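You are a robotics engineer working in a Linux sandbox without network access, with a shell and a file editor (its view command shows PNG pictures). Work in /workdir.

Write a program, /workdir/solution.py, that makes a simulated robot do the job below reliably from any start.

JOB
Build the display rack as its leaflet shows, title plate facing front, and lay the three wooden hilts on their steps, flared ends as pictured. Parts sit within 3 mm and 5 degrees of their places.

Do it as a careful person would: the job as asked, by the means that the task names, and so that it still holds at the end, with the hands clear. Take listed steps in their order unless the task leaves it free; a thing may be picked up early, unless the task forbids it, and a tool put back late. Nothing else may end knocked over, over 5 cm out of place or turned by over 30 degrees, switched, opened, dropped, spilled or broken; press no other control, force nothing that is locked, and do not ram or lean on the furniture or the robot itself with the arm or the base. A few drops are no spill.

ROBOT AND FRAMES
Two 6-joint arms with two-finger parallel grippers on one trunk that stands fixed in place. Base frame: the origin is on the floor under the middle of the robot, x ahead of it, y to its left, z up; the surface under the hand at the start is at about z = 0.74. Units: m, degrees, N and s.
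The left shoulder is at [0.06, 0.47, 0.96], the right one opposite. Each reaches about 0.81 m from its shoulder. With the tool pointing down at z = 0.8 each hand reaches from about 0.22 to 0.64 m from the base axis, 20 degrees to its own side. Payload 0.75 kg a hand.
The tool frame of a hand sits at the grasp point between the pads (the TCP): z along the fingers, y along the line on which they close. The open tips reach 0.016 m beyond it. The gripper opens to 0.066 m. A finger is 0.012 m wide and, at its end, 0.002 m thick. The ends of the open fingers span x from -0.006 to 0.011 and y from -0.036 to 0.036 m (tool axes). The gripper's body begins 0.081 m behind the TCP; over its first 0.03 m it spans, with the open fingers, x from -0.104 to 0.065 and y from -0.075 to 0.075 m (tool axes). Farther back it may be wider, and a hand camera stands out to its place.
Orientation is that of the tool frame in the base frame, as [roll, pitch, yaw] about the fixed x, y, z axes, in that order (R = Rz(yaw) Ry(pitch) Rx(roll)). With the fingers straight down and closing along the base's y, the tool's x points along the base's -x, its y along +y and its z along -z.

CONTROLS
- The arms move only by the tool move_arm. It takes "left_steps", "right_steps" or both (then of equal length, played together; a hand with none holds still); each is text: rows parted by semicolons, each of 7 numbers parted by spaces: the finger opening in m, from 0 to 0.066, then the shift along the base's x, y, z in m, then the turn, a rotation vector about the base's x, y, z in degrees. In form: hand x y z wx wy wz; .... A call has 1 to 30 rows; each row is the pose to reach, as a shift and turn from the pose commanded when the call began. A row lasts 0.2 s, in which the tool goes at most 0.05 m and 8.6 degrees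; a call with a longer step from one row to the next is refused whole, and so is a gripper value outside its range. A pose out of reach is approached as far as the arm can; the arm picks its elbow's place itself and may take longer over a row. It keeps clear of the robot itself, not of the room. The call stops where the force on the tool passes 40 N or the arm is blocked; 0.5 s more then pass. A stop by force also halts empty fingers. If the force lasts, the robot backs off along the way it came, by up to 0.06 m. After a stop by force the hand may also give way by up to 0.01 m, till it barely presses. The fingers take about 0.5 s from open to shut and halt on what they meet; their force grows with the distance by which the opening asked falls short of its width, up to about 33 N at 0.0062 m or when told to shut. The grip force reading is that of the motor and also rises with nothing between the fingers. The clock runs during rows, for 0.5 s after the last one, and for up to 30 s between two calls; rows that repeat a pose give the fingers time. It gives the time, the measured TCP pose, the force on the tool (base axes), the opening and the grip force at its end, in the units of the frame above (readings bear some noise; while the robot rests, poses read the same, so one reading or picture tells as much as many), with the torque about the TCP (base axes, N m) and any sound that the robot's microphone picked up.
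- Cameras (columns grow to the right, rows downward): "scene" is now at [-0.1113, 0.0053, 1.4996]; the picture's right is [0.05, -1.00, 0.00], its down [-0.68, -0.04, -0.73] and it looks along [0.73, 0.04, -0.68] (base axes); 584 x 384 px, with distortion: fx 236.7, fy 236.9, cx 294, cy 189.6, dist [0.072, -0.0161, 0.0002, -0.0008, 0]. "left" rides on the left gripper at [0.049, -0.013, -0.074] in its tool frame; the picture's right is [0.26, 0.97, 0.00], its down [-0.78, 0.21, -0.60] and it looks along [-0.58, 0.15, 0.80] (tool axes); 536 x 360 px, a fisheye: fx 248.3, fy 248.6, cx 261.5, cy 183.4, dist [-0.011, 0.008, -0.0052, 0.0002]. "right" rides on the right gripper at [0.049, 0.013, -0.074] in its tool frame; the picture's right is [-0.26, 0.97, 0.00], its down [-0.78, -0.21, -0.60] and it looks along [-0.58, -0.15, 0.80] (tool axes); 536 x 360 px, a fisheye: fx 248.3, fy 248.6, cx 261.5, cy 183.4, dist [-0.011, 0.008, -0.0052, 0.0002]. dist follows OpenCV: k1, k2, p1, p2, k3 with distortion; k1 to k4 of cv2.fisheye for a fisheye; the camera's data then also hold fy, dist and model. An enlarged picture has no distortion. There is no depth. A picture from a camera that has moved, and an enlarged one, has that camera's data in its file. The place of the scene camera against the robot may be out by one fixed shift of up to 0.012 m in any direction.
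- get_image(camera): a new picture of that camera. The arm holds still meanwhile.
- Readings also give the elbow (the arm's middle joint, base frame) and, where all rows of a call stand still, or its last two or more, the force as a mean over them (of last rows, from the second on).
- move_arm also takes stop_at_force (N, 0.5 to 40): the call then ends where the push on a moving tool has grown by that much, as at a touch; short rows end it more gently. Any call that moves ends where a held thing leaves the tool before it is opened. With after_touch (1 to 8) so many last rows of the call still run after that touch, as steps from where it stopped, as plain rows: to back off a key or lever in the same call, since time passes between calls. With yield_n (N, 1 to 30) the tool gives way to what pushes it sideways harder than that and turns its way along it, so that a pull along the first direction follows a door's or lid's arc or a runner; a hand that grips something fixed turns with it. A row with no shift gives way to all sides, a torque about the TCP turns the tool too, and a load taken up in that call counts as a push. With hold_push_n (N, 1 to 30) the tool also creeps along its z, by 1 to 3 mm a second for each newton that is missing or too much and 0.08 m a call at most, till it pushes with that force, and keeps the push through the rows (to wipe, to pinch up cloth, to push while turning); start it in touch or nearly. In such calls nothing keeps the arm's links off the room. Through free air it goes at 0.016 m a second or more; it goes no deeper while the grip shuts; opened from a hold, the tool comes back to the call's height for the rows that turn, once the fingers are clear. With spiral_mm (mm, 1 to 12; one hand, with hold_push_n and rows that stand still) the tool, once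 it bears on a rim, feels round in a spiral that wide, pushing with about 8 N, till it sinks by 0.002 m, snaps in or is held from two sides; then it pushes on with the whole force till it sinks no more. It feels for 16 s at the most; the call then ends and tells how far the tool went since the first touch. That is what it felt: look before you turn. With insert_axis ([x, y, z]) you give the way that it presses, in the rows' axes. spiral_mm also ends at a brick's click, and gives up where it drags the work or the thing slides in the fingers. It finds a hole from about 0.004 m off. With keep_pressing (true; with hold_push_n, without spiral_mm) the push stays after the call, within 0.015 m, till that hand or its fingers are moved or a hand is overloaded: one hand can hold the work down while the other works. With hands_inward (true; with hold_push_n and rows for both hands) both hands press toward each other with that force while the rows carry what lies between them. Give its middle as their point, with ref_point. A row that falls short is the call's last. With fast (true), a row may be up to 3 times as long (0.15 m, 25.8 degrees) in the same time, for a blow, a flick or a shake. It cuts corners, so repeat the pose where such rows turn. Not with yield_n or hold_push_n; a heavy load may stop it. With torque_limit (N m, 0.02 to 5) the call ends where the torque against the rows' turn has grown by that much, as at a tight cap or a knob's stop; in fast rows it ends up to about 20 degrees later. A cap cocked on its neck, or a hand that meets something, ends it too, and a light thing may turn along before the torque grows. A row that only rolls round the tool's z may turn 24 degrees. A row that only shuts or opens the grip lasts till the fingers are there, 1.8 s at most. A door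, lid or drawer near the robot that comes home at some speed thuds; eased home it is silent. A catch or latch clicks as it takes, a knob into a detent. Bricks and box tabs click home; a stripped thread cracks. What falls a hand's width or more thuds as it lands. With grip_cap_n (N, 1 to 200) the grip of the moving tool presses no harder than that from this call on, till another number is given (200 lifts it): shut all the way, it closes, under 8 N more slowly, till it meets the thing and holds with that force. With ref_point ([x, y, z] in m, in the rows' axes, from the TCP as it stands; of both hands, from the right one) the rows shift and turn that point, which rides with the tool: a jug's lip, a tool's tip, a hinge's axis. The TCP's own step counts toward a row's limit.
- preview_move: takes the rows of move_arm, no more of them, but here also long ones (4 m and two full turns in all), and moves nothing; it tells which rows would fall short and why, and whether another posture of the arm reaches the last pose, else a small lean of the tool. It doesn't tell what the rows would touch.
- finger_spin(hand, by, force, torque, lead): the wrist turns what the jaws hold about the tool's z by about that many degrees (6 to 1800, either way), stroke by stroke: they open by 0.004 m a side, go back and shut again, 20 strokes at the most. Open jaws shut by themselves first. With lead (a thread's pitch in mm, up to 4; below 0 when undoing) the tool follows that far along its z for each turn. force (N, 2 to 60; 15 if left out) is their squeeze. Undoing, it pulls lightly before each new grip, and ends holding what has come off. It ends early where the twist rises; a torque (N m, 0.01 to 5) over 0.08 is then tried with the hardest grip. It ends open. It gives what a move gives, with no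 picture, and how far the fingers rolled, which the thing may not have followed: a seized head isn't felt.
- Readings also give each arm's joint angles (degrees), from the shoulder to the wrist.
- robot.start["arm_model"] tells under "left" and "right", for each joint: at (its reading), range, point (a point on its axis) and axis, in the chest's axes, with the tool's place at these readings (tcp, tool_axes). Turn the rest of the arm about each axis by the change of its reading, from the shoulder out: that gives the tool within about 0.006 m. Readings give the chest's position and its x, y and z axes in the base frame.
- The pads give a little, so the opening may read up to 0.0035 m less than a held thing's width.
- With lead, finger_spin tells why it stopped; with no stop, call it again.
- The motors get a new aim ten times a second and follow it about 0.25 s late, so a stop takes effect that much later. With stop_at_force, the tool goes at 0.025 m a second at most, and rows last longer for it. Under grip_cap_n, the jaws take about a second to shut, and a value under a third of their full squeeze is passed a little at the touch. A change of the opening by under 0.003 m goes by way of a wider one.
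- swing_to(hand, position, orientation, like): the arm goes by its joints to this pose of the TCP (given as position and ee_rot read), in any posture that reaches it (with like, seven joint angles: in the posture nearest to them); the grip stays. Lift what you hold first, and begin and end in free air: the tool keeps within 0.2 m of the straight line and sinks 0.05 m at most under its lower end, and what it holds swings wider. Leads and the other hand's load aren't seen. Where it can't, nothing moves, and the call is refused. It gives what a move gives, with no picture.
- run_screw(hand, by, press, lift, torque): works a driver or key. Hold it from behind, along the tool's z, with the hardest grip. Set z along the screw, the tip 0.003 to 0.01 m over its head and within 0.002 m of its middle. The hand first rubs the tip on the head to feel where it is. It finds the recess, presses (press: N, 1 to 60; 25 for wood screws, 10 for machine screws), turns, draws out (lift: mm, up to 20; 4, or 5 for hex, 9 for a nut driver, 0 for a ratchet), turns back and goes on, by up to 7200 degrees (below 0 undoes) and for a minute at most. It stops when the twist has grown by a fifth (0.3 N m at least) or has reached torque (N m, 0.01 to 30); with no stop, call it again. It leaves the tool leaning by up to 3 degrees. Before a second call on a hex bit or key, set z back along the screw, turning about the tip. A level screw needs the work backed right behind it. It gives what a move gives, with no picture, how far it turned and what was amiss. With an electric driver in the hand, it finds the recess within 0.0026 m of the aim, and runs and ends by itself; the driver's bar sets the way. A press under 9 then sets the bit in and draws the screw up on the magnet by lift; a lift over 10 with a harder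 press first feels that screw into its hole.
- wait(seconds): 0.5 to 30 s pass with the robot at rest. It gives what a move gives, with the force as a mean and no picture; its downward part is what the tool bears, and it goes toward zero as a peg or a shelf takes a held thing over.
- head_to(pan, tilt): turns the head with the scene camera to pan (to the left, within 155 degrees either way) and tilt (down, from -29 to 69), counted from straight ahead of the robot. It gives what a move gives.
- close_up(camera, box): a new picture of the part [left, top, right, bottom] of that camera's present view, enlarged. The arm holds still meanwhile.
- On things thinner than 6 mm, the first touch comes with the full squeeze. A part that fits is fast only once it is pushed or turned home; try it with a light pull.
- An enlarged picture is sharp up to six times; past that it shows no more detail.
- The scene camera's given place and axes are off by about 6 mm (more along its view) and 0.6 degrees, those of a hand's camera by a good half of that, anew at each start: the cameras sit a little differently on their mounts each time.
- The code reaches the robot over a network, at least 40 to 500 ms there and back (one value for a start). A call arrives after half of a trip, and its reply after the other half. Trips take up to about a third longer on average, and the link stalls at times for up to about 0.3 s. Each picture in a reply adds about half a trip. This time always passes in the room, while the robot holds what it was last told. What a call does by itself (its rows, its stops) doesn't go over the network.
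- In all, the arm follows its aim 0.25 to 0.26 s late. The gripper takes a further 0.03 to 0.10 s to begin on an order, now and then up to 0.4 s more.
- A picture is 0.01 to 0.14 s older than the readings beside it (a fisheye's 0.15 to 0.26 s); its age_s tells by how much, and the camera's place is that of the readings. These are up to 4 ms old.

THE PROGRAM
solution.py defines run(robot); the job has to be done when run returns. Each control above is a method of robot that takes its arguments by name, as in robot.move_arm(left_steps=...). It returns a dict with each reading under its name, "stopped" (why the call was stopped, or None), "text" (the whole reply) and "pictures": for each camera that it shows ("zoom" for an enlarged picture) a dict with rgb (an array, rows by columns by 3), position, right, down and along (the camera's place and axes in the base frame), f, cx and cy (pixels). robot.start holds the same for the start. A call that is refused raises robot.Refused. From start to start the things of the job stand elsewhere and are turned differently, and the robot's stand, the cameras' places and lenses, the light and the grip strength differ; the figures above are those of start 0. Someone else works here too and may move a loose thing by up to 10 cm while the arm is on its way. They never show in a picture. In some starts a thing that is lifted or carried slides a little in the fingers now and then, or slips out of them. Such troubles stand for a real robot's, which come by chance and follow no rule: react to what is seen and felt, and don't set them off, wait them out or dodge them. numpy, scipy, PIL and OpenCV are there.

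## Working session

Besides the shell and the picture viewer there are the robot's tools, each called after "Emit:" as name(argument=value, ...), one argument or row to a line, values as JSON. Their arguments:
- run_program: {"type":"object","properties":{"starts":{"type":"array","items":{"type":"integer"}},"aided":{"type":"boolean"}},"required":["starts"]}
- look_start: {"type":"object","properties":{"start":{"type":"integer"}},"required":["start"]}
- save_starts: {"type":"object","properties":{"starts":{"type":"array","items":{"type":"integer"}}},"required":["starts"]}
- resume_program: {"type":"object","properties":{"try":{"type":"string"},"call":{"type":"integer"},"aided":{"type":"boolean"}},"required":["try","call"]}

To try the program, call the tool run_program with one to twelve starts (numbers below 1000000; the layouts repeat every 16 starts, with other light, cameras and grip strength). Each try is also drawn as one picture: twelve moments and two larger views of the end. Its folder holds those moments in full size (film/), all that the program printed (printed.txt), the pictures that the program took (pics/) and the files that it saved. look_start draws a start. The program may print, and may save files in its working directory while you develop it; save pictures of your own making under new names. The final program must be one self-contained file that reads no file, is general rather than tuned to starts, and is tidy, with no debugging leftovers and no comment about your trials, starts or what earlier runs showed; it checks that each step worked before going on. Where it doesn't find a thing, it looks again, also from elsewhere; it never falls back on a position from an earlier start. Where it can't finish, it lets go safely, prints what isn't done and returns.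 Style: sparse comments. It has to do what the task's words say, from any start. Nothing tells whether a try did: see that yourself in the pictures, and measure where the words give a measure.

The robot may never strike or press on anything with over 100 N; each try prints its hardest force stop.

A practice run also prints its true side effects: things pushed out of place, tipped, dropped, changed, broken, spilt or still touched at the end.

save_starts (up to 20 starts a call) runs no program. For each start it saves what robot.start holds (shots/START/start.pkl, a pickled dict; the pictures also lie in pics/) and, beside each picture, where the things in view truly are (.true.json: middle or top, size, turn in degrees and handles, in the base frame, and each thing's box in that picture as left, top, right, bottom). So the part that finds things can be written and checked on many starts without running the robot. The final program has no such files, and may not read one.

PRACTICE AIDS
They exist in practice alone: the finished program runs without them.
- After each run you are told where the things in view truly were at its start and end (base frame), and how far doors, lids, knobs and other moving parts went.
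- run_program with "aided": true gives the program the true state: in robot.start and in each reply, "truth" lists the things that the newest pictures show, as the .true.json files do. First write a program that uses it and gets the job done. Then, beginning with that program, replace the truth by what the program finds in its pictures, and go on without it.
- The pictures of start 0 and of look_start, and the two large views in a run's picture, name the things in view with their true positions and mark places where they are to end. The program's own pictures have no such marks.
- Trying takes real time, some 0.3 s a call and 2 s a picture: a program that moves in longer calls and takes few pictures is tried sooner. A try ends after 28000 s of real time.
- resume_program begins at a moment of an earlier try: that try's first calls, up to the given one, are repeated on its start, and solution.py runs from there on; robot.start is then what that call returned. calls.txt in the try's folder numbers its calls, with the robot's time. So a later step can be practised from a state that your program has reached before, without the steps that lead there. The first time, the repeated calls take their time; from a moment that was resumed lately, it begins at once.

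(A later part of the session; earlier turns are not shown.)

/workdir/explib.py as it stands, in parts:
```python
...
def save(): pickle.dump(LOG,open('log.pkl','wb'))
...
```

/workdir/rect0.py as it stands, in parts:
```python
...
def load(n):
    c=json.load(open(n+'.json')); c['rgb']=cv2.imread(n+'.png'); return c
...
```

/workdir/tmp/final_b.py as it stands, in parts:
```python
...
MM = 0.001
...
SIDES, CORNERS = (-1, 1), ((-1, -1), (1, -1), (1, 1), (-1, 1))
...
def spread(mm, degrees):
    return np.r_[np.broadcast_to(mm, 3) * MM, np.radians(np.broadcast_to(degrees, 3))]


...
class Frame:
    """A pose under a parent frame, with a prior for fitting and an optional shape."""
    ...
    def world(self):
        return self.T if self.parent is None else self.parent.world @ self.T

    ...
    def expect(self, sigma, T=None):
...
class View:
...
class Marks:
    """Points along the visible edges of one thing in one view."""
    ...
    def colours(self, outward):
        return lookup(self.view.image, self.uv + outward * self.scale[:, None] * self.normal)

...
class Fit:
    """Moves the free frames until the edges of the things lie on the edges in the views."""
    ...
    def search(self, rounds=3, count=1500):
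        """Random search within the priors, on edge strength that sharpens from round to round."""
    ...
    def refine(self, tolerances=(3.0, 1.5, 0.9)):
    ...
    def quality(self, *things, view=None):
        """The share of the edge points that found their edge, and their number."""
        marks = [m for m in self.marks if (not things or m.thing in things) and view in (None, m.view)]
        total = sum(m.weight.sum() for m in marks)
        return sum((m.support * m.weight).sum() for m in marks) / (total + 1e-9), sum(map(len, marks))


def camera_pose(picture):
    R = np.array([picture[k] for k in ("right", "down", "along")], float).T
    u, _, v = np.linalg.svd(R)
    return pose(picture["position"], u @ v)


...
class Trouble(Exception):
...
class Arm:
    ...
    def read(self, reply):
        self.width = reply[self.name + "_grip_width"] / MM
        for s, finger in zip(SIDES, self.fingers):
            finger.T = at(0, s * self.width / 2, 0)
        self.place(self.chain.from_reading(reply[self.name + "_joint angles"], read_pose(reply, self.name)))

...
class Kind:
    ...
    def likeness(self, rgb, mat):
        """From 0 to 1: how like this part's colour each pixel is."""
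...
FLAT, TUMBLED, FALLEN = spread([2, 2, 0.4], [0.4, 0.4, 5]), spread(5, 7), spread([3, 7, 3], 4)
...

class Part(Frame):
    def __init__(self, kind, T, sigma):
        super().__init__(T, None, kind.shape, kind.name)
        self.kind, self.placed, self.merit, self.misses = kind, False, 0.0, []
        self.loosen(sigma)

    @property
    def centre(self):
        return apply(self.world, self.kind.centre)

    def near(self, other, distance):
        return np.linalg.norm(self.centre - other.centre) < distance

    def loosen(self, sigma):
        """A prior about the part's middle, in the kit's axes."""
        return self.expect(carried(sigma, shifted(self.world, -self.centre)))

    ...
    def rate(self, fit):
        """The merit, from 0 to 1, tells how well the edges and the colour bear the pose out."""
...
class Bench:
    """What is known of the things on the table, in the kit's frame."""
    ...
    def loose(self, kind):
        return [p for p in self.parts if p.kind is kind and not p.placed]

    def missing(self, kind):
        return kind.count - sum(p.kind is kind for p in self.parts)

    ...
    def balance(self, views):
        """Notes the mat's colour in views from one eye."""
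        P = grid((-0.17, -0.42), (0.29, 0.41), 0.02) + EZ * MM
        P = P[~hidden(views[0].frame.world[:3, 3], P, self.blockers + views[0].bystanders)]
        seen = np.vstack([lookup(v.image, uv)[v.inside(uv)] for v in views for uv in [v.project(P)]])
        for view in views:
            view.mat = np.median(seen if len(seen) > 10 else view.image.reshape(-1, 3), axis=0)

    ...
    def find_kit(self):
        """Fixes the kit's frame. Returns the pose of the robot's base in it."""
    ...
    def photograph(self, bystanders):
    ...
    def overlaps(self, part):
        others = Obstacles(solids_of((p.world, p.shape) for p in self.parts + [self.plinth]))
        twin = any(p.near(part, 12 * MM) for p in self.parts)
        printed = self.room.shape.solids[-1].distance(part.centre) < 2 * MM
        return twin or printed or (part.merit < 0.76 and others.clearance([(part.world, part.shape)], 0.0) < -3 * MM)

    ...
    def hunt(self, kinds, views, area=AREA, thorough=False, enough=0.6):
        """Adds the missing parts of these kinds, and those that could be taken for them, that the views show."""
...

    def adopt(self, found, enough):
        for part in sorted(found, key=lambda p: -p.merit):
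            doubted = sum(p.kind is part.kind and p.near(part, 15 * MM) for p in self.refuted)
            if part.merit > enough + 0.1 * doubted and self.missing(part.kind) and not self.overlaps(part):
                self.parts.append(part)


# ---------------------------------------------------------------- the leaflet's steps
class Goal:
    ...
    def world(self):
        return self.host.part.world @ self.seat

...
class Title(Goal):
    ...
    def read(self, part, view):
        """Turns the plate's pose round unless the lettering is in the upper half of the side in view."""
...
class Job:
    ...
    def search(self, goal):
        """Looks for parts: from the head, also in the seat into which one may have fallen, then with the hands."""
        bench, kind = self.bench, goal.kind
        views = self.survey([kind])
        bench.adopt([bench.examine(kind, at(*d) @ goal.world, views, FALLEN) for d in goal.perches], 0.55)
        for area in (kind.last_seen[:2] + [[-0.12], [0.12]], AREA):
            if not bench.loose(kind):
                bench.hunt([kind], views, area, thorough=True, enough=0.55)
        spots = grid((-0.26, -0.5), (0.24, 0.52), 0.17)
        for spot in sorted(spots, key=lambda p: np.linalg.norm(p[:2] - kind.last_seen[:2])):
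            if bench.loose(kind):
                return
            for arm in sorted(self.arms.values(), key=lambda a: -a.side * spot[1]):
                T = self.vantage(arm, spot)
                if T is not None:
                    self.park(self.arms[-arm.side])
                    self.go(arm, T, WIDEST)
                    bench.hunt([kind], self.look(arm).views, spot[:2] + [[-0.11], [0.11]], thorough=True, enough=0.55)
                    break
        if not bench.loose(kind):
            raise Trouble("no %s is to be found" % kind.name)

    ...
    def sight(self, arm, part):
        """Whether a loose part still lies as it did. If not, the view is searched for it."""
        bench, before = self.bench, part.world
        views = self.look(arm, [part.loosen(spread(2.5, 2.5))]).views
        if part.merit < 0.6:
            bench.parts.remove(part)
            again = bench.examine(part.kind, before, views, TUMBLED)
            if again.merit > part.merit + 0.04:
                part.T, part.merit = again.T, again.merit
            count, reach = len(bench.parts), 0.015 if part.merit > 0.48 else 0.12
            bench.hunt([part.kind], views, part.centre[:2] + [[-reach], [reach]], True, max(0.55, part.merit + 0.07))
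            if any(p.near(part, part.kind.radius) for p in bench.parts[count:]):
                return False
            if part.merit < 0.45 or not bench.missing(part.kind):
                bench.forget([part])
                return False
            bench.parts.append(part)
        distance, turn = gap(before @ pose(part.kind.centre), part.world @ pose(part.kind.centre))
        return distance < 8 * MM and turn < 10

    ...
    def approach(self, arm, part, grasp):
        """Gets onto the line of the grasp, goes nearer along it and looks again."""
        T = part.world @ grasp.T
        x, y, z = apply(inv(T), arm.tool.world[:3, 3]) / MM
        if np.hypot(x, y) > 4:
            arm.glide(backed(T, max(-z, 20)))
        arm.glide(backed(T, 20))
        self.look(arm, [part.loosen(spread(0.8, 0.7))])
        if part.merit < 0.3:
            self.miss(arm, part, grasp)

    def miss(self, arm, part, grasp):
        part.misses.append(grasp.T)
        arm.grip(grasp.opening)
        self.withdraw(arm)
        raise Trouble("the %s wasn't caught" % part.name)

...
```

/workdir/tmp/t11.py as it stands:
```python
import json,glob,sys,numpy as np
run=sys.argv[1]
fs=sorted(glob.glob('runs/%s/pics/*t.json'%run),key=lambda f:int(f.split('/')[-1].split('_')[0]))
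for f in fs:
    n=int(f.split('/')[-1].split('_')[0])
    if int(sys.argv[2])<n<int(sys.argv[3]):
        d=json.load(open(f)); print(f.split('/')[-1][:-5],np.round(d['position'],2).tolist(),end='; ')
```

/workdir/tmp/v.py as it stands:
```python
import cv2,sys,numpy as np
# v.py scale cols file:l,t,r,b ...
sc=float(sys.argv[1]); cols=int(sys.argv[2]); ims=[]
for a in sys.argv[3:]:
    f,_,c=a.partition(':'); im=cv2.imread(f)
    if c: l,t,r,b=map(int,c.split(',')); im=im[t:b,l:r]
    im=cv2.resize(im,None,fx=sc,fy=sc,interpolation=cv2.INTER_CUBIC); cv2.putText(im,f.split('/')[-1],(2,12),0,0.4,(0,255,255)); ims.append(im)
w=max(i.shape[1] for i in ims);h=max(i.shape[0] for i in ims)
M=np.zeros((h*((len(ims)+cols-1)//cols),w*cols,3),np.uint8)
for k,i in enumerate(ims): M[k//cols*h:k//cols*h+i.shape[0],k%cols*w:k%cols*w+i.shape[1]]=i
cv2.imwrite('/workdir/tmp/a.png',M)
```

```bash
cd /workdir && P=runs/035_start110/pics; rm -f tmp/a.png; ./py tmp/v.py 3 3 $P/009_zoom.png:100,155,240,295 $P/1166_zoom.png:91,151,231,291 $P/457_left.png:265,131,405,271 $P/569_left.png:192,52,332,192 $P/692_left.png:107,53,247,193 $P/701_left.png:231,119,371,259; ./py - <<'E'
import json
for t in json.load(open('shots/14/pics/000_scene.true.json'))['things']:
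    if 'saddle' in t['name']: print(t)
import glob
for f in sorted(glob.glob('shots/*/pics/000_scene.true.json')):
    for t in json.load(open(f))['things']:
        if t.get('tilt',0)>3 or t['foot_top_z'][0]<0.75: print(f.split('/')[1],t['name'],t['centre'],t['yaw'],t['tilt'],t['foot_top_z'])
E
grep -n "def room_shape" -B3 -A22 src/d_parts.py; grep -n "def mat_shape" -A22 src/d_parts.py; grep -n "TABLE" src/*.py; ls runs | grep -E "start(14|30|46|62|78|94)$"
```

```text
{'name': 'hilt saddle', 'centre': [0.302, 0.115, 0.767], 'size': [0.016, 0.042, 0.031], 'yaw': 137.0, 'tilt': 0, 'foot_top_z': [0.752, 0.783], 'box': [264, 241, 276, 255]}
{'name': 'hilt saddle', 'centre': [0.446, 0.21, 0.767], 'size': [0.016, 0.042, 0.031], 'yaw': -83.0, 'tilt': 0, 'foot_top_z': [0.752, 0.783], 'box': [247, 206, 252, 219]}
{'name': 'hilt saddle', 'centre': [0.328, 0.339, 0.767], 'size': [0.016, 0.042, 0.031], 'yaw': 101.0, 'tilt': 0, 'foot_top_z': [0.752, 0.783], 'box': [201, 232, 209, 246]}
{'name': 'hilt saddle', 'centre': [0.629, 0.334, 0.767], 'size': [0.016, 0.042, 0.031], 'yaw': -22.0, 'tilt': 0, 'foot_top_z': [0.752, 0.783], 'box': [222, 174, 231, 182]}
{'name': 'hilt saddle', 'centre': [0.476, 0.406, 0.756], 'size': [0.016, 0.042, 0.031], 'yaw': 180.0, 'tilt': 59, 'foot_top_z': [0.73, 0.782], 'box': [194, 202, 205, 212]}
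{'name': 'hilt saddle', 'centre': [0.355, 0.397, 0.755], 'size': [0.016, 0.042, 0.031], 'yaw': -88.0, 'tilt': 0, 'foot_top_z': [0.74, 0.771], 'box': [186, 227, 196, 240]}
0 hilt saddle [0.45, 0.516, 0.754] 179.0 29 [0.73, 0.778]
10 hilt saddle [0.425, 0.456, 0.755] 110.0 0 [0.74, 0.771]
11 hilt saddle [0.443, 0.533, 0.748] 71.0 90 [0.74, 0.756]
12 hilt saddle [0.586, 0.409, 0.748] 152.0 90 [0.74, 0.756]
13 locking peg [0.371, 0.436, 0.77] 19.0 0 [0.74, 0.8]
13 hilt saddle [0.261, 0.418, 0.755] 171.0 0 [0.74, 0.771]
13 hilt saddle [0.474, 0.445, 0.756] -38.0 3 [0.739, 0.772]
14 hilt saddle [0.476, 0.406, 0.756] 180.0 59 [0.73, 0.782]
14 hilt saddle [0.355, 0.397, 0.755] -88.0 0 [0.74, 0.771]
15 hilt saddle [0.305, 0.253, 0.748] 42.0 90 [0.74, 0.756]
15 hilt saddle [0.478, 0.455, 0.748] -68.0 90 [0.74, 0.756]
2 hilt saddle [0.282, 0.066, 0.76] 97.0 90 [0.752, 0.768]
25 hilt saddle [0.656, 0.421, 0.748] 91.0 90 [0.74, 0.756]
25 hilt saddle [0.585, 0.409, 0.748] -114.0 90 [0.74, 0.756]
3 locking peg [0.363, 0.264, 0.77] -114.0 0 [0.74, 0.8]
3 hilt saddle [0.473, 0.475, 0.748] 135.0 90 [0.74, 0.756]
3 hilt saddle [0.459, 0.292, 0.768] -152.0 7 [0.751, 0.785]
41 hilt saddle [0.656, 0.421, 0.748] 91.0 90 [0.74, 0.756]
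41 hilt saddle [0.585, 0.409, 0.748] -114.0 90 [0.74, 0.756]
5 hilt saddle [0.261, 0.296, 0.755] -167.0 0 [0.74, 0.771]
5 hilt saddle [0.259, 0.164, 0.755] 176.0 0 [0.74, 0.771]
57 hilt saddle [0.656, 0.421, 0.748] 91.0 90 [0.74, 0.756]
57 hilt saddle [0.585, 0.409, 0.748] -114.0 90 [0.74, 0.756]
7 hilt saddle [0.431, 0.418, 0.748] 64.0 90 [0.74, 0.756]
8 locking peg [0.259, 0.285, 0.77] -48.0 0 [0.74, 0.8]
9 hilt saddle [0.656, 0.421, 0.748] 91.0 90 [0.74, 0.756]
9 hilt saddle [0.585, 0.409, 0.748] -114.0 90 [0.74, 0.756]
31-    return holder(-152.5, 0, 14.3, 91, 7.5)
32-
33-
34:def room_shape():
35-    s = Shape().block((-400, 900), (-1000, 1000), (-200, TABLE))
36-    s.block((-400, 900), (505, 1000), (TABLE, 70))
37-    return s.solid([(x, y, z) for x, z in ((148, 0), (250, 330), (330, 0)) for y in (-222, 163)])
38-
39-
40-def plinth_shape():
41-    s = Shape(1).box((-97.3, 97.3), (-150, 150), (0, PLINTH_TOP), 1.0)
42-    for j in SIDES:
43-        s.slot(SLOT_X, j * SLOT_Y, PLINTH_TOP, 80.6, 12.6)
44-    return s.slot(PLATE_X, 0, PLINTH_TOP, 4.0, 81.2)
45-
46-
47-def tenon(s, half, width, depth):
48-    s.slab([(-half, -depth), (half, -depth), (half, 0), (-half, 0)], width, 0.4, skip=(2,))
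49-    return s.block((-half, half), (-width, width), (-depth, 1))
50-
51-
52-def upright_shape():
53-    outline = [(-75, 0), (75, 0), (75, 89.8), (25, 89.8), (25, 59.9), (-25, 59.9), (-25, 30), (-75, 30)]
54-    s = Shape().slab(outline, 9.5, 0.5)
55-    for x, z in STEPS:
56-        s.block((x - 25, 75), (-9.5, 9.5), (0, z)).slot(x, 0, z, 20.5, 9.4)
12:def mat_shape():
13-    s = Shape().box((-177.3, 342), (-439.5, 419.4), (TABLE, 0), 0.5, weight=0.3)
14-    for i, j in itertools.product(SIDES, SIDES):
15-        for x, y in ((106, 120), (67.5, 158.5)):
16-            s.turned([(0, 7.5), (11, 7.5), (11, 0)], i * x, j * y, creases=(1,))
17-
18-    def holder(x, y, length, width, height):
19-        return s.box((x - length / 2, x + length / 2), (y - width / 2, y + width / 2), (0, height), 0.6)
20-
21-    for x, y in itertools.product((-137.5, -65.5), (210, 275, 340)):
22-        holder(x, y, 36.5, 25.5, 12).slot(x, y, 12, 21, 10)
23-    for x in (12.5, 92.5):
24-        holder(x, 355, 24.7, 24.7, 20.6).bore(x, 355, 20.6, 4.5)
25-    for y in (215, 285):
26-        holder(57.5, y, 97.4, 29.2, 15.3)
27-    for y in (-245, -365):
28-        holder(112.5, y, 28, 8, 10)
29-    for x, y, i in itertools.product((-122.5, -47.5, 27.5), (-250, -370), SIDES):
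30-        s.block((x + i * 11, x + i * 21), (y - 5, y + 5), (0, 13))
31-    return holder(-152.5, 0, 14.3, 91, 7.5)
32-
33-
34-def room_shape():
src/d_parts.py:5:TABLE, PLINTH_TOP = -12.0, 19.0
src/d_parts.py:13:    s = Shape().box((-177.3, 342), (-439.5, 419.4), (TABLE, 0), 0.5, weight=0.3)
src/d_parts.py:35:    s = Shape().block((-400, 900), (-1000, 1000), (-200, TABLE))
src/d_parts.py:36:    s.block((-400, 900), (505, 1000), (TABLE, 70))
src/g_find.py:214:        for level, thing in ((PLINTH_TOP, self.plinth), (0.0, self.mat), (TABLE, None)):
004_start14
015_start30
029_start62
```

View /workdir/tmp/a.png

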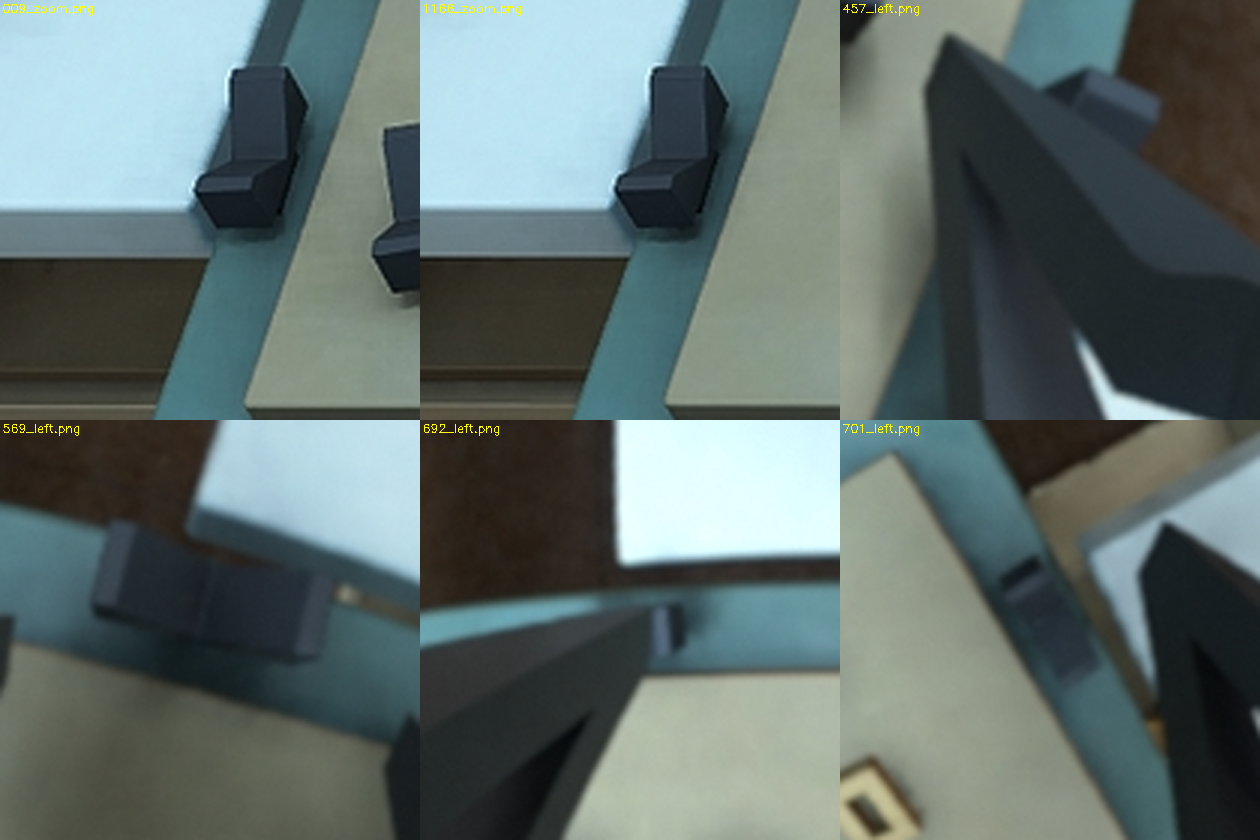

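```bash
cd /workdir && cat tmp/dev.py | head -20; grep -nE "^ *(50[0-9]|51[0-9]|52[0-9]|57[0-9]|58[0-9]|59[0-9]|62[0-9]|63[0-9])\b" runs/035_start110/calls.txt | cut -c1-130 | head -70; ./py tmp/t11.py 035_start110 555 700; cat src/b_vision.py
```

```text
500:500 756.8 s move_arm
501:501 756.8 s close_up
502:502 756.9 s close_up
503:503 757.5 s get_image
504:504 760.2 s move_arm
505:505 761.4 s move_arm
506:506 761.4 s close_up
507:507 761.5 s close_up
508:508 762.2 s get_image
509:509 764.5 s move_arm
510:510 765.3 s move_arm
511:511 766.5 s move_arm
512:512 767.8 s move_arm
513:513 768.6 s move_arm
514:514 768.6 s close_up
515:515 768.7 s close_up
516:516 769.1 s get_image
517:517 771.3 s move_arm
518:518 772.5 s move_arm
519:519 773.9 s move_arm
520:520 773.9 s close_up
521:521 774.0 s close_up
522:522 774.4 s get_image
523:523 781.7 s move_arm
524:524 785.4 s move_arm
525:525 785.5 s get_image
526:526 797.4 s move_arm
527:527 797.5 s close_up
528:528 797.5 s close_up
529:529 797.6 s close_up
570:570 866.0 s close_up
571:571 866.5 s get_image
572:572 869.0 s move_arm
573:573 875.0 s move_arm
574:574 875.7 s move_arm
575:575 875.8 s close_up
576:576 875.8 s close_up
577:577 876.1 s get_image
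578:578 877.8 s move_arm
579:579 879.2 s move_arm
580:580 880.5 s move_arm
581:581 880.6 s close_up
582:582 880.7 s close_up
583:583 881.0 s get_image
584:584 889.2 s move_arm
585:585 890.9 s move_arm
586:586 890.9 s close_up
587:587 891.0 s close_up
588:588 891.1 s close_up
589:589 891.1 s close_up
590:590 891.2 s close_up
591:591 891.3 s close_up
592:592 911.0 s move_arm
593:593 911.0 s get_image
594:594 915.2 s move_arm
595:595 915.2 s get_image
596:596 918.6 s move_arm
597:597 918.6 s get_image
598:598 919.9 s move_arm
599:599 920.6 s move_arm
620:620 942.5 s close_up
621:621 942.9 s get_image
622:622 945.4 s move_arm
623:623 946.2 s move_arm
624:624 947.3 s move_arm
625:625 948.7 s move_arm
626:626 949.5 s move_arm
627:627 949.5 s close_up
628:628 949.6 s close_up
629:629 950.0 s get_image
560_right [0.43, -0.12, 0.9]; 566_right [0.42, -0.12, 0.95]; 569_left [0.34, 0.37, 0.9]; 578_left [0.34, 0.37, 0.9]; 589_left [0.61, 0.36, 0.91]; 591_left [0.62, 0.36, 0.89]; 598_left [0.63, 0.35, 0.95]; 602_left [0.53, 0.04, 1.02]; 607_left [0.53, 0.04, 0.98]; 617_left [0.53, 0.04, 0.97]; 623_left [0.53, 0.04, 0.97]; 629_left [0.54, 0.07, 1.01]; 640_left [0.46, 0.47, 0.89]; 642_left [0.46, 0.48, 0.89]; 644_left [0.46, 0.47, 0.87]; 652_left [0.46, 0.47, 0.92]; 656_left [0.43, 0.05, 0.98]; 661_left [0.43, 0.05, 0.95]; 668_left [0.43, 0.04, 0.95]; 676_left [0.43, 0.04, 0.94]; 682_left [0.4, 0.04, 0.97]; 692_left [0.44, 0.42, 1.0]; 696_left [0.64, 0.39, 1.0]; 699_left [0.47, 0.25, 1.0]; 

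# ---------------------------------------------------------------- model-based vision

class Frame:
    """A pose under a parent frame, with a prior for fitting and an optional shape."""

    def __init__(self, T=None, parent=None, shape=None, name="", grow=-0.4 * MM):
        self.T = np.eye(4) if T is None else T
        self.parent, self.shape, self.name, self.grow = parent, shape, name, grow
        self.mean, self.root, self.cov = self.T, np.eye(6) * 1e3, np.eye(6) * 1e-6

    @property
    def world(self):
        return self.T if self.parent is None else self.parent.world @ self.T

    def under(self, other):
        return self is other or (self.parent is not None and self.parent.under(other))

    def attach(self, parent):
        self.T = self.world if parent is None else inv(parent.world) @ self.world
        self.parent = parent

    def expect(self, sigma, T=None):
        if T is not None:
            self.T = T
        self.mean = self.T
        self.cov = np.diag(np.square(sigma)) if np.ndim(sigma) == 1 else sigma
        self.root = np.linalg.cholesky(np.linalg.inv(self.cov)).T
        return self


class View:
    def __init__(self, picture, frame):
        self.frame = frame
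        self.f = np.array([picture["f"], picture.get("fy", picture["f"])], float)
        self.c = np.array([picture["cx"], picture["cy"]], float)
        self.model = picture.get("model", "pinhole")
        self.k = np.array(picture.get("dist", np.zeros(5)), float)
        self.rgb = np.asarray(picture["rgb"])
        self.size = np.array(self.rgb.shape[1::-1])
        self.image = cv2.GaussianBlur(self.rgb.astype(np.float32), (0, 0), 0.7)
        self.blurred = {0: self.image}
        self.bystanders = []

    def smooth(self, sigma):
        if sigma not in self.blurred:
            self.blurred[sigma] = cv2.GaussianBlur(self.image, (0, 0), sigma)
        return self.blurred[sigma]

    def pixels(self, P):
        k = self.k
        if self.model == "fisheye":
            r = np.maximum(np.hypot(P[..., 0], P[..., 1]), 1e-12)
            t = np.minimum(np.arctan2(r, P[..., 2]), 1.7)
            s = t * t
            scale = t * (1 + s * (k[0] + s * (k[1] + s * (k[2] + s * k[3])))) / r
            return P[..., :2] * scale[..., None] * self.f + self.c
        p = P[..., :2] / np.maximum(P[..., 2:], 1e-4)
        if self.model != "pinhole":
            x, y = p[..., 0], p[..., 1]
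            s = np.minimum(x * x + y * y, 3)
            p = p * (1 + s * (k[0] + s * k[1]))[..., None] + np.stack(
                [2 * k[2] * x * y + k[3] * (s + 2 * x * x), k[2] * (s + 2 * y * y) + 2 * k[3] * x * y], -1)
        return p * self.f + self.c

    def project(self, P):
        return self.pixels(apply(inv(self.frame.world), P))

    def inside(self, uv, margin=4):
        ok = ((uv > margin) & (uv < self.size - 1 - margin)).all(-1)
        if self.model == "fisheye":
            ok &= np.linalg.norm((uv - self.c) / self.f, axis=-1) < 1.0
        return ok

    def box(self, point):
        """The part of the picture round a point that bears the greatest enlargement."""
        tile = self.size / 5.5
        corner = np.clip(self.project(point) - tile / 2, 0, self.size - tile)
        return np.r_[corner, corner + tile].astype(int).tolist()

    def derivative(self, P):
        return np.stack([self.pixels(P + e * 1e-5) - self.pixels(P - e * 1e-5) for e in np.eye(3)], -1) / 2e-5


def hidden(eye, P, things):
    out = np.zeros(len(P), bool)
    for thing in things:
        back = inv(thing.world)
        e, Q = apply(back, eye), apply(back, P)
        for solid in thing.shape.solids:
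            out |= solid.blocks(e, Q, thing.grow)
    return out


def lookup(image, uv):
    flat = np.clip(uv, -5, 5000).astype(np.float32).reshape(-1, 2)
    pad = 1024 - len(flat) % 1024
    flat = np.vstack([flat, np.zeros((pad, 2), np.float32)]).reshape(-1, 1024, 2)
    values = cv2.remap(image, flat, None, cv2.INTER_LINEAR, borderMode=cv2.BORDER_REPLICATE)
    return values.reshape((-1,) + image.shape[2:])[:uv.size // 2].reshape(uv.shape[:-1] + image.shape[2:])


class Marks:
    """Points along the visible edges of one thing in one view."""

    def __init__(self, view, thing, blockers, spacing=5.0):
        self.view, self.thing = view, thing
        eye = view.frame.world[:3, 3]
        e = thing.shape.edges(apply(inv(thing.world), eye))
        T = inv(view.frame.world) @ thing.world
        a, b = apply(T, e[:, 0:3]), apply(T, e[:, 3:6])
        length = np.arccos(np.clip((unit(a) * unit(b)).sum(1), -1, 1)) * view.f[0]
        count = np.clip(np.round(length / spacing), length > 1.2, 80).astype(int)
        i = np.repeat(np.arange(len(e)), count)
        s = (np.arange(len(i)) - np.repeat(np.cumsum(count) - count, count) + 0.5) / count[i]
        ra, rb = np.linalg.norm(a, axis=1)[i], np.linalg.norm(b, axis=1)[i]
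        s = s * ra / (s * ra + (1 - s) * rb)
        P = e[i, 0:3] + s[:, None] * (e[i, 3:6] - e[i, 0:3])
        Q = apply(T, P)
        ok = view.inside(view.pixels(Q)) & (Q[:, 2] > 0.01)
        if ok.any():
            ok[ok] = ~hidden(eye, apply(thing.world, P[ok]), blockers + view.bystanders)
        self.P, e, Q = P[ok], e[i[ok]], Q[ok]
        D = view.derivative(Q) @ T[:3, :3]
        along = unit(np.einsum("nij,nj->ni", D, e[:, 3:6] - e[:, 0:3]))
        normal = np.c_[-along[:, 1], along[:, 0]]
        self.normal = normal * np.where(np.einsum("ni,nij,nj->n", normal, D, e[:, 6:9]) < 0, -1, 1)[:, None]
        self.uv = view.pixels(Q)
        self.weight, self.sign, self.group = e[:, 9], e[:, 10], e[:, 11].astype(int)
        self.scale = view.f[0] / np.linalg.norm(Q, axis=1)

    def __len__(self):
        return len(self.P)

    def colours(self, outward):
        return lookup(self.view.image, self.uv + outward * self.scale[:, None] * self.normal)

    def linear(self, free):
        """How far each point has gone along its normal, and the derivative by the free frames."""
        camera = self.view.frame.world
        X = apply(self.thing.world, self.P)
        Q = apply(inv(camera), X)
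        g = np.einsum("ni,nij->nj", self.normal, self.view.derivative(Q)) @ camera[:3, :3].T
        J = np.zeros((len(X), 6 * len(free)))
        for k, frame in enumerate(free):
            s = int(self.thing.under(frame)) - int(self.view.frame.under(frame))
            if s:
                W = frame.world
                h = g @ W[:3, :3]
                J[:, 6 * k:6 * k + 6] = s * np.c_[h, np.cross(apply(inv(W), X), h)]
        return ((self.view.pixels(Q) - self.uv) * self.normal).sum(1), J

    def contrast(self, reach, blur=0):
        """Edge strength along each normal at whole pixels, and its gain for the brightness there."""
        s = np.arange(-reach - 1, reach + 2)
        along = np.c_[self.normal[:, 1], -self.normal[:, 0]]
        uv = self.uv[:, None] + s[None, :, None] * self.normal[:, None]
        image = self.view.smooth(blur)
        lines = [lookup(image, uv + t * along[:, None]) for t in (-1.5, 0, 1.5)]
        mean = sum(lines) / 3
        step = (mean[:, 2:] - mean[:, :-2]) / 2
        strength = np.sqrt((step ** 2).mean(-1))
        skew = np.sqrt((((lines[2] - lines[0])[:, 1:-1] / 3) ** 2).mean(-1))
        strength = strength * (strength ** 2 / (strength ** 2 + 3 * skew ** 2 + 1e-6))
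        wrong = self.sign[:, None] * step.sum(-1) < 0
        gain = 8 / np.sqrt(mean[:, 1:-1].mean(-1) + 12)
        return np.where(wrong, 0.25, 1) * strength * self.view.inside(uv[:, 1:-1], 1), gain

    def find_edges(self, reach):
        c, gain = self.contrast(reach)
        left, mid, right = c[:, :-2], c[:, 1:-1], c[:, 2:]
        level = mid * gain[:, 1:-1]
        peak = np.where((mid > left) & (mid >= right) & (level > 0.9), level, 0)
        place = np.arange(1 - reach, reach) + 0.5 * (left - right) / np.minimum(left - 2 * mid + right, -1e-6)
        best = np.argsort(-peak, 1)[:, :4]
        self.found, self.strength = np.take_along_axis(place, best, 1), np.take_along_axis(peak, best, 1)

    def match(self, moved, tolerance):
        """Residual and weight of the likeliest edge for each point."""
        r = self.found - moved[:, None]
        tolerance = tolerance + 0.08 * MM * self.scale[:, None]
        trust = self.strength ** 2 / (self.strength ** 2 + 9)
        fit = np.maximum(1 - (r / (2.2 * tolerance)) ** 2, 0) ** 2
        best = np.argmax(fit * trust * self.strength ** 0.3, 1)[:, None]
        self.residual, self.support = (np.take_along_axis(v, best, 1)[:, 0] for v in (r, fit * trust))
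        crowd = np.bincount(self.group, self.support)[self.group]
        variance = 0.5 ** 2 + crowd * (0.15 ** 2 + (0.1 * MM * self.scale) ** 2)
        return self.residual, self.support * self.weight / variance


class Fit:
    """Moves the free frames until the edges of the things lie on the edges in the views."""

    def __init__(self, views, things, blockers, free):
        self.views, self.things, self.blockers, self.free = views, things, blockers, free
        self.marks = []

    def mark(self, spacing):
        marks = (Marks(v, t, self.blockers, spacing) for v in self.views for t in self.things
                 if any(t.under(f) != v.frame.under(f) for f in self.free))
        self.marks = [m for m in marks if len(m)]
        return bool(self.marks)

    def prior(self):
        n = len(self.free)
        H, g = np.zeros((6 * n, 6 * n)), np.zeros(6 * n)
        for k, frame in enumerate(self.free):
            part = slice(6 * k, 6 * k + 6)
            H[part, part] = frame.root.T @ frame.root
            g[part] = H[part, part] @ offset(frame.T, frame.mean)
        return H, g

    def step(self, d):
        for k, frame in enumerate(self.free):
            frame.T = nudge(frame.T, d[6 * k:6 * k + 6])

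    def search(self, rounds=3, count=1500):
        """Random search within the priors, on edge strength that sharpens from round to round."""
        rng = np.random.default_rng(0)
        H, g = self.prior()
        root = np.linalg.cholesky(np.linalg.inv(H))
        for _ in range(rounds):
            if not self.mark(9.0):
                return self
            J = np.vstack([m.linear(self.free)[1] for m in self.marks])
            wander = np.percentile(np.linalg.norm(J @ root, axis=1), 80)
            reach = int(np.clip(3 * wander, 6, 90))
            profile = np.vstack([np.multiply(*m.contrast(reach, 1.0 if wander < 8 else 2.0)) for m in self.marks])
            weight = np.concatenate([m.weight / np.sqrt(len(m) + 20) for m in self.marks])
            if len(J) > 500:
                some = rng.choice(len(J), 500, replace=False)
                J, profile, weight = J[some], profile[some], weight[some]
            profile = (profile / (profile + 3)).astype(np.float32)
            weight = weight / weight.sum()
            H, g = self.prior()
            centre = np.linalg.solve(H, g)
            seeds, width = np.zeros((1, len(H))), 1.0
            for _ in range(5):
                blur = max(0.8, 0.22 * wander * width)
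                soft = cv2.GaussianBlur(profile, (2 * int(3 * blur) + 1, 1), blur)
                soft = np.pad(soft - soft.mean(1, keepdims=True), ((0, 0), (1, 1)))
                d = seeds[rng.integers(len(seeds), size=count)] + width * rng.standard_normal((count, len(H))) @ root.T
                d[:len(seeds)] = seeds
                column = np.clip(np.rint(d @ J.T).astype(int) + reach + 1, 0, 2 * reach + 2)
                score = soft[np.arange(len(J)), column] @ weight
                score -= 0.002 * np.einsum("ni,ij,nj->n", d - centre, H, d - centre) / len(self.free)
                seeds, width = d[np.argsort(-score)[:20]], width * 0.55
            self.step(seeds[0])
            root = root * 0.4
        return self

    def refine(self, tolerances=(3.0, 1.5, 0.9)):
        H = self.prior()[0]
        for tolerance in tolerances:
            if not self.mark(5.0):
                break
            for m in self.marks:
                m.find_edges(int(3 * tolerance + 4))
            for _ in range(4):
                H, g = self.prior()
                for m in self.marks:
                    moved, J = m.linear(self.free)
                    r, w = m.match(moved, tolerance)
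                    H += J.T @ (J * w[:, None])
                    g += J.T @ (r * w)
                self.step(np.linalg.solve(H, g))
        cov = np.linalg.inv(H)
        for k, frame in enumerate(self.free):
            frame.cov = cov[6 * k:6 * k + 6, 6 * k:6 * k + 6]
        return self

    def quality(self, *things, view=None):
        """The share of the edge points that found their edge, and their number."""
        marks = [m for m in self.marks if (not things or m.thing in things) and view in (None, m.view)]
        total = sum(m.weight.sum() for m in marks)
        return sum((m.support * m.weight).sum() for m in marks) / (total + 1e-9), sum(map(len, marks))


def camera_pose(picture):
    R = np.array([picture[k] for k in ("right", "down", "along")], float).T
    u, _, v = np.linalg.svd(R)
    return pose(picture["position"], u @ v)cat: tmp/dev.py: No such file or directory
```

```bash
cd /workdir && cat py; cat dev.py | head; cat > tmp/t21.py <<'E'
import sys,time,glob,json,pickle
from dev import *
from PIL import Image
D='runs/035_start110/pics/'
def pic(n):
    d=json.load(open(D+n+'.json')); d['rgb']=np.array(Image.open(D+n+'.png').convert('RGB')); return d
class R:
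    q=['%03d_zoom'%n for n in range(8,14)]
    def head_to(s,**k): pass
    def get_image(s,camera): return dict(pictures=dict(scene=pic('007_scene')))
    def close_up(s,**k): return dict(pictures=dict(zoom=pic(s.q.pop(0))))
r=R(); b=Bench(r); base=b.find_kit(); V=b.photograph([]); kind=[k for k in b.kinds if k.name=='saddle'][0]
b.hunt([kind],V)
for p in b.parts: print(p.name,(p.centre*1000).round(1),'%.2f'%p.merit,p.world[:3,2].round(2))
p=min(b.parts,key=lambda p:np.linalg.norm(p.centre-[-0.1,0.437,0])); T0=p.world
b.parts=[q for q in b.parts if q.centre[0]>0 and q.centre[1]>0.36]
for n in ('569_left','578_left','701_left','763_left','699_left','029_left','464_left'):
    pc=pic(n); cam=Frame(base@camera_pose(pc)); cam.expect(spread(8,3)); v=View(pc,cam)
    f=Fit([v],b.things,b.blockers,[cam]).search().refine(); b.balance([v])
    print(n,'cam q',np.round(f.quality(),2),'mat',v.mat)
    for sg in (spread(2.5,2.5),TUMBLED):
        q=Part(kind,T0,sg); f=Fit([v],[q],b.blockers+[q],[q]).search(3,800).refine(); q.rate(f)
        m=f.marks[0]
        al=np.maximum(*(kind.likeness(m.colours(2*s*MM),v.mat) for s in SIDES))
        rgb=np.median(m.colours(-2*MM),0); L=np.log((rgb+6)/(v.mat+6))
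        print('   ',(q.centre*1000).round(1),'merit %.2f'%q.merit,np.round(f.quality(q),2),'alike %.2f'%al.mean(),rgb.round(),'light %.2f red %.2f green %.2f'%(L.mean(),L[0]-L[2],L[1]-(L[0]+L[2])/2))
    im=v.rgb.copy()
    for t in b.things+[q]:
        for u in Marks(v,t,b.blockers+[q],3).uv: im[int(round(u[1])),int(round(u[0]))]=(255,0,0) if t is q else (255,255,0)
    Image.fromarray(im).save('tmp/o_%s.png'%n)
E
time ./py tmp/t21.py; rm -f tmp/a.png; ./py tmp/v.py 1.5 2 tmp/o_569_left.png tmp/o_578_left.png tmp/o_701_left.png tmp/o_699_left.png
```

```text
#!/bin/sh
cd /workdir; OMP_NUM_THREADS=1 OPENBLAS_NUM_THREADS=1 PYTHONPATH=/workdir:$PYTHONPATH exec python3 "$@"
import json,pickle,glob,os,sys
def _load(*names):
    for n in names:
        exec(compile(open('/workdir/src/'+n+'.py').read(),n+'.py','exec'),globals())
_load(*sorted(os.path.basename(f)[:-3] for f in glob.glob('/workdir/src/*.py')))
np.set_printoptions(precision=2,suppress=True,linewidth=200)
def loadpic(n):
    c=json.load(open(n+'.json')); c['rgb']=cv2.imread(n+'.png')[...,::-1].copy(); return c
def draw(view,marks,scale=2,crop=None,gain=1.0,dots=True):
    im=view.rgb
saddle [-152.7  155.2   15.2] 0.90 [0. 0. 1.]
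peg [-54.1 304.2  30. ] 0.89 [-0. -0.  1.]
peg [173.8 268.1  30. ] 0.88 [-0. -0.  1.]
saddle [-126.5  379.5   15.1] 0.87 [-0.  0.  1.]
saddle [ -8.4 250.3  15.2] 0.79 [-0.  0.  1.]
saddle [-99.9 437.3   3.4] 0.74 [0. 0. 1.]
saddle [174.  374.3  15.5] 0.72 [0. 0. 1.]
569_left cam q [  0.48 467.  ] mat [49.76 59.5  66.31]
    [-100.2  437.2    4.7] merit 0.01 [ 0.36 80.  ] alike 0.01 [36. 44. 52.] light -0.26 red -0.06 green -0.02
    [-99.5 427.4   4. ] merit 0.01 [ 0.36 61.  ] alike 0.01 [35. 51. 54.] light -0.21 red -0.12 green 0.10
578_left cam q [  0.47 456.  ] mat [47.94 58.11 62.58]
    [-100.7  437.1    3.9] merit 0.02 [ 0.39 80.  ] alike 0.03 [33. 41. 49.] light -0.29 red -0.11 green -0.03
    [-100.1  427.4    3.4] merit 0.01 [ 0.36 61.  ] alike 0.02 [35. 47. 52.] light -0.21 red -0.12 green 0.04
701_left cam q [  0.5 539. ] mat [143.52 150.55 134.37]
    [-100.   428.8    3.9] merit 0.43 [ 0.43 36.  ] alike 0.87 [43. 54. 57.] light -0.96 red -0.31 green -0.01
    [-99.8 428.3   3.8] merit 0.45 [ 0.45 36.  ] alike 0.86 [44. 54. 58.] light -0.95 red -0.31 green -0.03
763_left cam q [  0.49 535.  ] mat [144.1  150.93 134.86]
    [-100.1  428.9    4.1] merit 0.43 [ 0.43 36.  ] alike 0.86 [45. 54. 58.] light -0.94 red -0.28 green -0.02
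    [-99.9 428.4   4.1] merit 0.45 [ 0.45 36.  ] alike 0.86 [46. 55. 58.] light -0.93 red -0.28 green -0.02
699_left cam q [  0.18 738.  ] mat [120.59 117.13 101.67]
    [-105.7  430.5    2.1] merit 0.10 [ 0.19 41.  ] alike 0.28 [66. 94. 98.] light -0.27 red -0.53 green 0.09
    [-94.8 429.5   6. ] merit 0.08 [ 0.25 46.  ] alike 0.17 [ 76. 110. 114.] light -0.13 red -0.54 green 0.10
029_left cam q [  0.65 369.  ] mat [151.26 155.87 133.36]
    [-100.1  437.     2.9] merit 0.55 [ 0.55 42.  ] alike 0.85 [32. 41. 45.] light -1.22 red -0.42 green -0.02
    [-100.2  438.     2. ] merit 0.56 [ 0.56 34.  ] alike 0.87 [34. 41. 46.] light -1.20 red -0.38 green -0.05
464_left cam q [  0.11 503.  ] mat [61.53 78.19 92.66]
    [-104.4  436.8    5.2] merit 0.00 [ 0.05 63.  ] alike 0.00 [34. 40. 43.] light -0.61 red 0.18 green 0.02
    [-93.8 428.8   4.5] merit 0.00 [ 0.07 59.  ] alike 0.00 [42. 49. 56.] light -0.41 red 0.12 green -0.02
real	0m14.375s
user	0m13.912s
sys	0m0.320s
```

View /workdir/tmp/a.png

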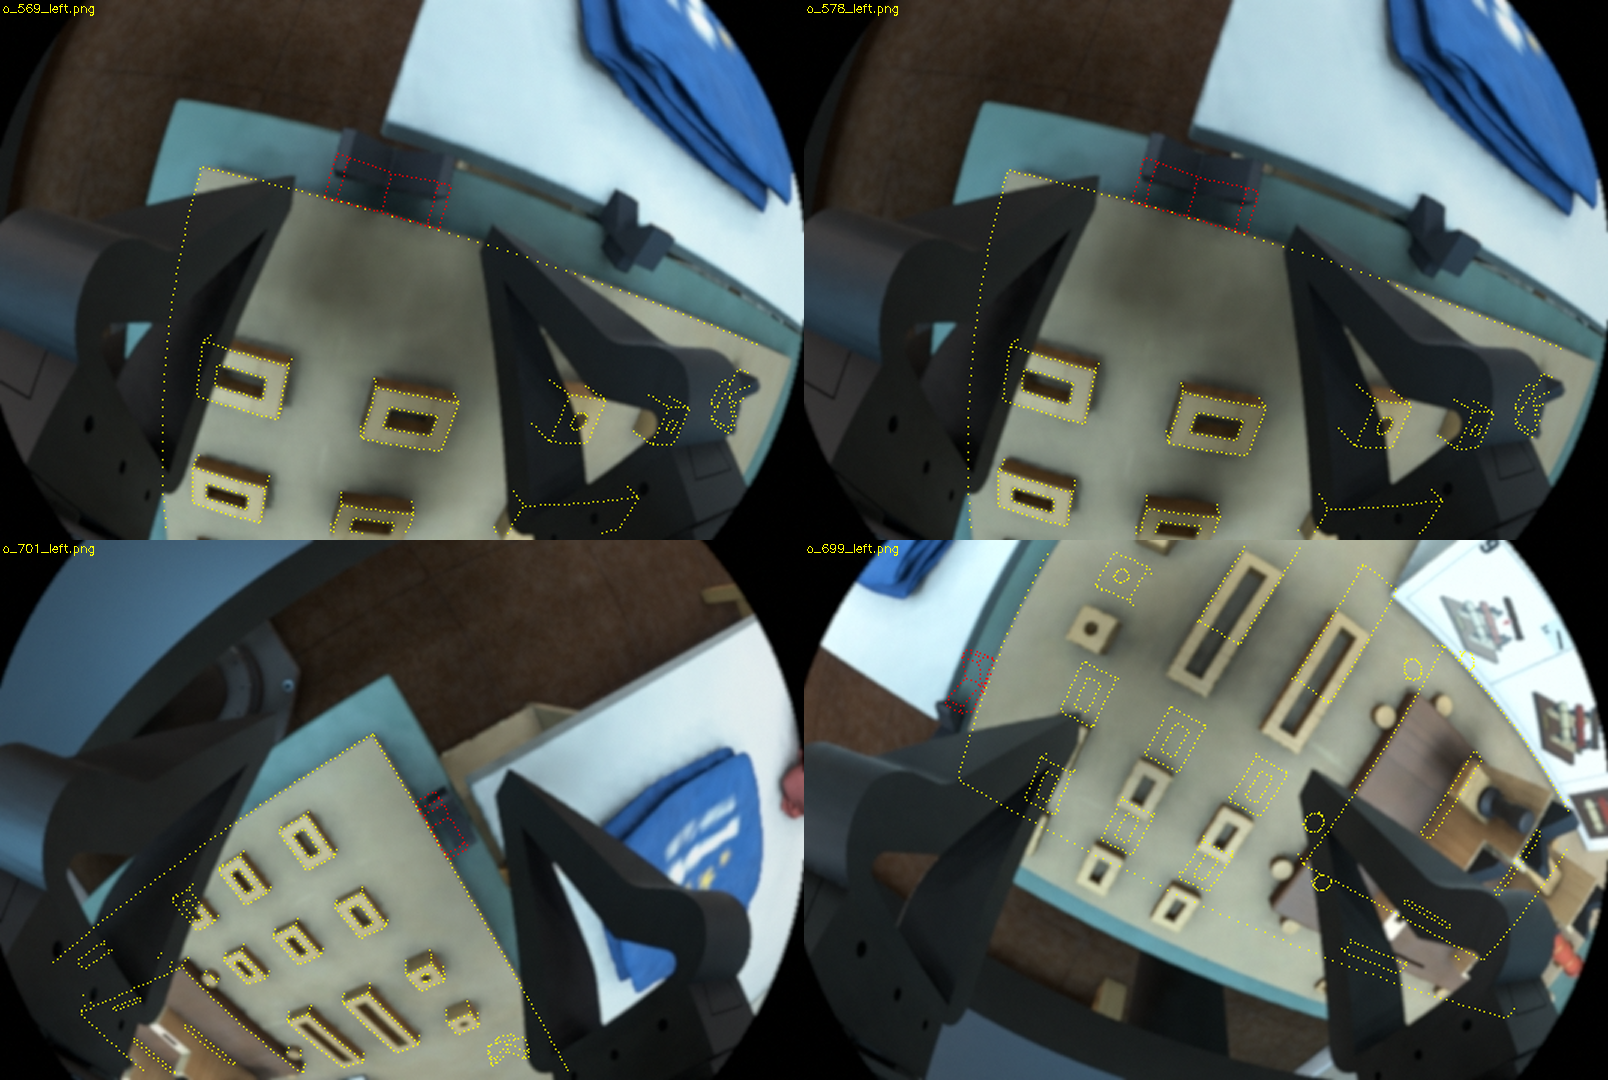

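```bash
cd /workdir && cat > tmp/e.py <<'E'
def sub(f,a,b):
    f='/workdir/src/'+f; s=open(f).read(); assert s.count(a)==1,(f,a,s.count(a)); open(f,'w').write(s.replace(a,b))
sub('g_find.py','''class Part(Frame):
    def __init__(self, kind, T, sigma):
        super().__init__(T, None, kind.shape, kind.name)
        self.kind, self.placed, self.merit, self.misses = kind, False, 0.0, []
''','''class Part(Frame):
    """One piece of the kit. Its doubt scales the proof that a hand's camera has to give before a grasp."""

    def __init__(self, kind, T, sigma):
        super().__init__(T, None, kind.shape, kind.name)
        self.kind, self.placed, self.merit, self.doubt, self.misses = kind, False, 0.0, 1.0, []
''')
sub('g_find.py','''    def adopt(self, found, enough):
        for part in sorted(found, key=lambda p: -p.merit):
            doubted = sum(p.kind is part.kind and p.near(part, 15 * MM) for p in self.refuted)
            if part.merit > enough + 0.1 * doubted and self.missing(part.kind) and not self.overlaps(part):
''','''    def adopt(self, found, enough):
        """Keeps the good fits. A part that a hand saw only faintly is trusted once it is found there again."""
        for part in sorted(found, key=lambda p: -p.merit):
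            earlier = [p.merit for p in self.refuted if p.kind is part.kind and p.near(part, 15 * MM)]
            if part.merit > enough + 0.1 * len(earlier) and self.missing(part.kind) and not self.overlaps(part):
                part.doubt = 0.4 if any(0.24 < merit < 0.45 for merit in earlier) else 1.0
''')
sub('i_job.py','''        if not bench.loose(kind):
            raise Trouble("no %s is to be found"''','''        if not bench.loose(kind):
            bench.refuted.clear()
            raise Trouble("no %s is to be found"''')
sub('i_job.py','''[part.loosen(spread(2.5, 2.5))]).views
        if part.merit < 0.6:
''','''[part.loosen(spread(2.5, 2.5) * part.doubt)]).views
        if part.merit < 0.6 * part.doubt:
''')
sub('i_job.py','''        if part.merit < 0.3:
            self.miss(''','''        enough, part.doubt = 0.3 * part.doubt, 1.0
        if part.merit < enough:
            self.miss(''')
E
./py tmp/e.py && ./py build.py && diff tmp/final_b.py solution.py; awk 'length>120' solution.py; grep -n "def spread" -A4 src/a_geom.py
cat > tmp/t22.py <<'E'
exec(open('tmp/t21.py').read().split("for n in ('569")[0])
for n in ('569_left','578_left'):
    pc=pic(n); cam=Frame(base@camera_pose(pc)); cam.expect(spread(8,3)); v=View(pc,cam)
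    Fit([v],b.things,b.blockers,[cam]).search().refine(); v.mat=np.median(v.image[180:250,200:330].reshape(-1,3),0)
    for s in (1,0.4):
        q=Part(kind,T0,spread(2.5,2.5)*s); f=Fit([v],[q],b.blockers+[q],[q]).search(3,800).refine(); print(n,s,v.mat,'%.2f'%q.rate(f),(q.centre*1000).round(1))
    if n=='569_left':
        b.refuted=[q]; r.q=['%03d_zoom'%k for k in range(571,577)]; V=b.photograph([]); keep=list(b.parts); b.hunt([kind],V,np.array([[-0.2,0.35],[0,0.5]]))
        print([(p.name,(p.centre*1000).round(),round(p.merit,2),p.doubt) for p in b.parts]); b.parts=keep
E
./py tmp/t22.py | tail -5
```

```text
1365a1366,1367
>     """One piece of the kit. Its doubt scales the proof that a hand's camera has to give before a grasp."""
> 
1368c1370
<         self.kind, self.placed, self.merit, self.misses = kind, False, 0.0, []
---
>         self.kind, self.placed, self.merit, self.doubt, self.misses = kind, False, 0.0, 1.0, []
1554a1557
>         """Keeps the good fits. A part that a hand saw only faintly is trusted once it is found there again."""
1556,1557c1559,1561
<             doubted = sum(p.kind is part.kind and p.near(part, 15 * MM) for p in self.refuted)
<             if part.merit > enough + 0.1 * doubted and self.missing(part.kind) and not self.overlaps(part):
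---
>             earlier = [p.merit for p in self.refuted if p.kind is part.kind and p.near(part, 15 * MM)]
>             if part.merit > enough + 0.1 * len(earlier) and self.missing(part.kind) and not self.overlaps(part):
>                 part.doubt = 0.4 if any(0.24 < merit < 0.45 for merit in earlier) else 1.0
2189a2194
>             bench.refuted.clear()
2208,2209c2213,2214
<         views = self.look(arm, [part.loosen(spread(2.5, 2.5))]).views
<         if part.merit < 0.6:
---
>         views = self.look(arm, [part.loosen(spread(2.5, 2.5) * part.doubt)]).views
>         if part.merit < 0.6 * part.doubt:
2235c2240,2241
<         if part.merit < 0.3:
---
>         enough, part.doubt = 0.3 * part.doubt, 1.0
>         if part.merit < enough:
94:def spread(mm, degrees):
95-    return np.r_[np.broadcast_to(mm, 3) * MM, np.radians(np.broadcast_to(degrees, 3))]
96-
97-
98-# ---------------------------------------------------------------- shapes
569_left 1 [86.63 89.79 76.86] 0.36 [-100.2  437.2    4.7]
569_left 0.4 [86.63 89.79 76.86] 0.36 [-100.3  437.2    4.4]
[('saddle', array([174., 374.,  16.]), np.float64(0.72), 1.0), ('saddle', array([-100.,  437.,    3.]), np.float64(0.75), 0.4)]
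578_left 1 [81.97 85.09 72.79] 0.39 [-100.7  437.1    3.9]
578_left 0.4 [81.97 85.09 72.79] 0.39 [-100.6  437.1    3.8]
```

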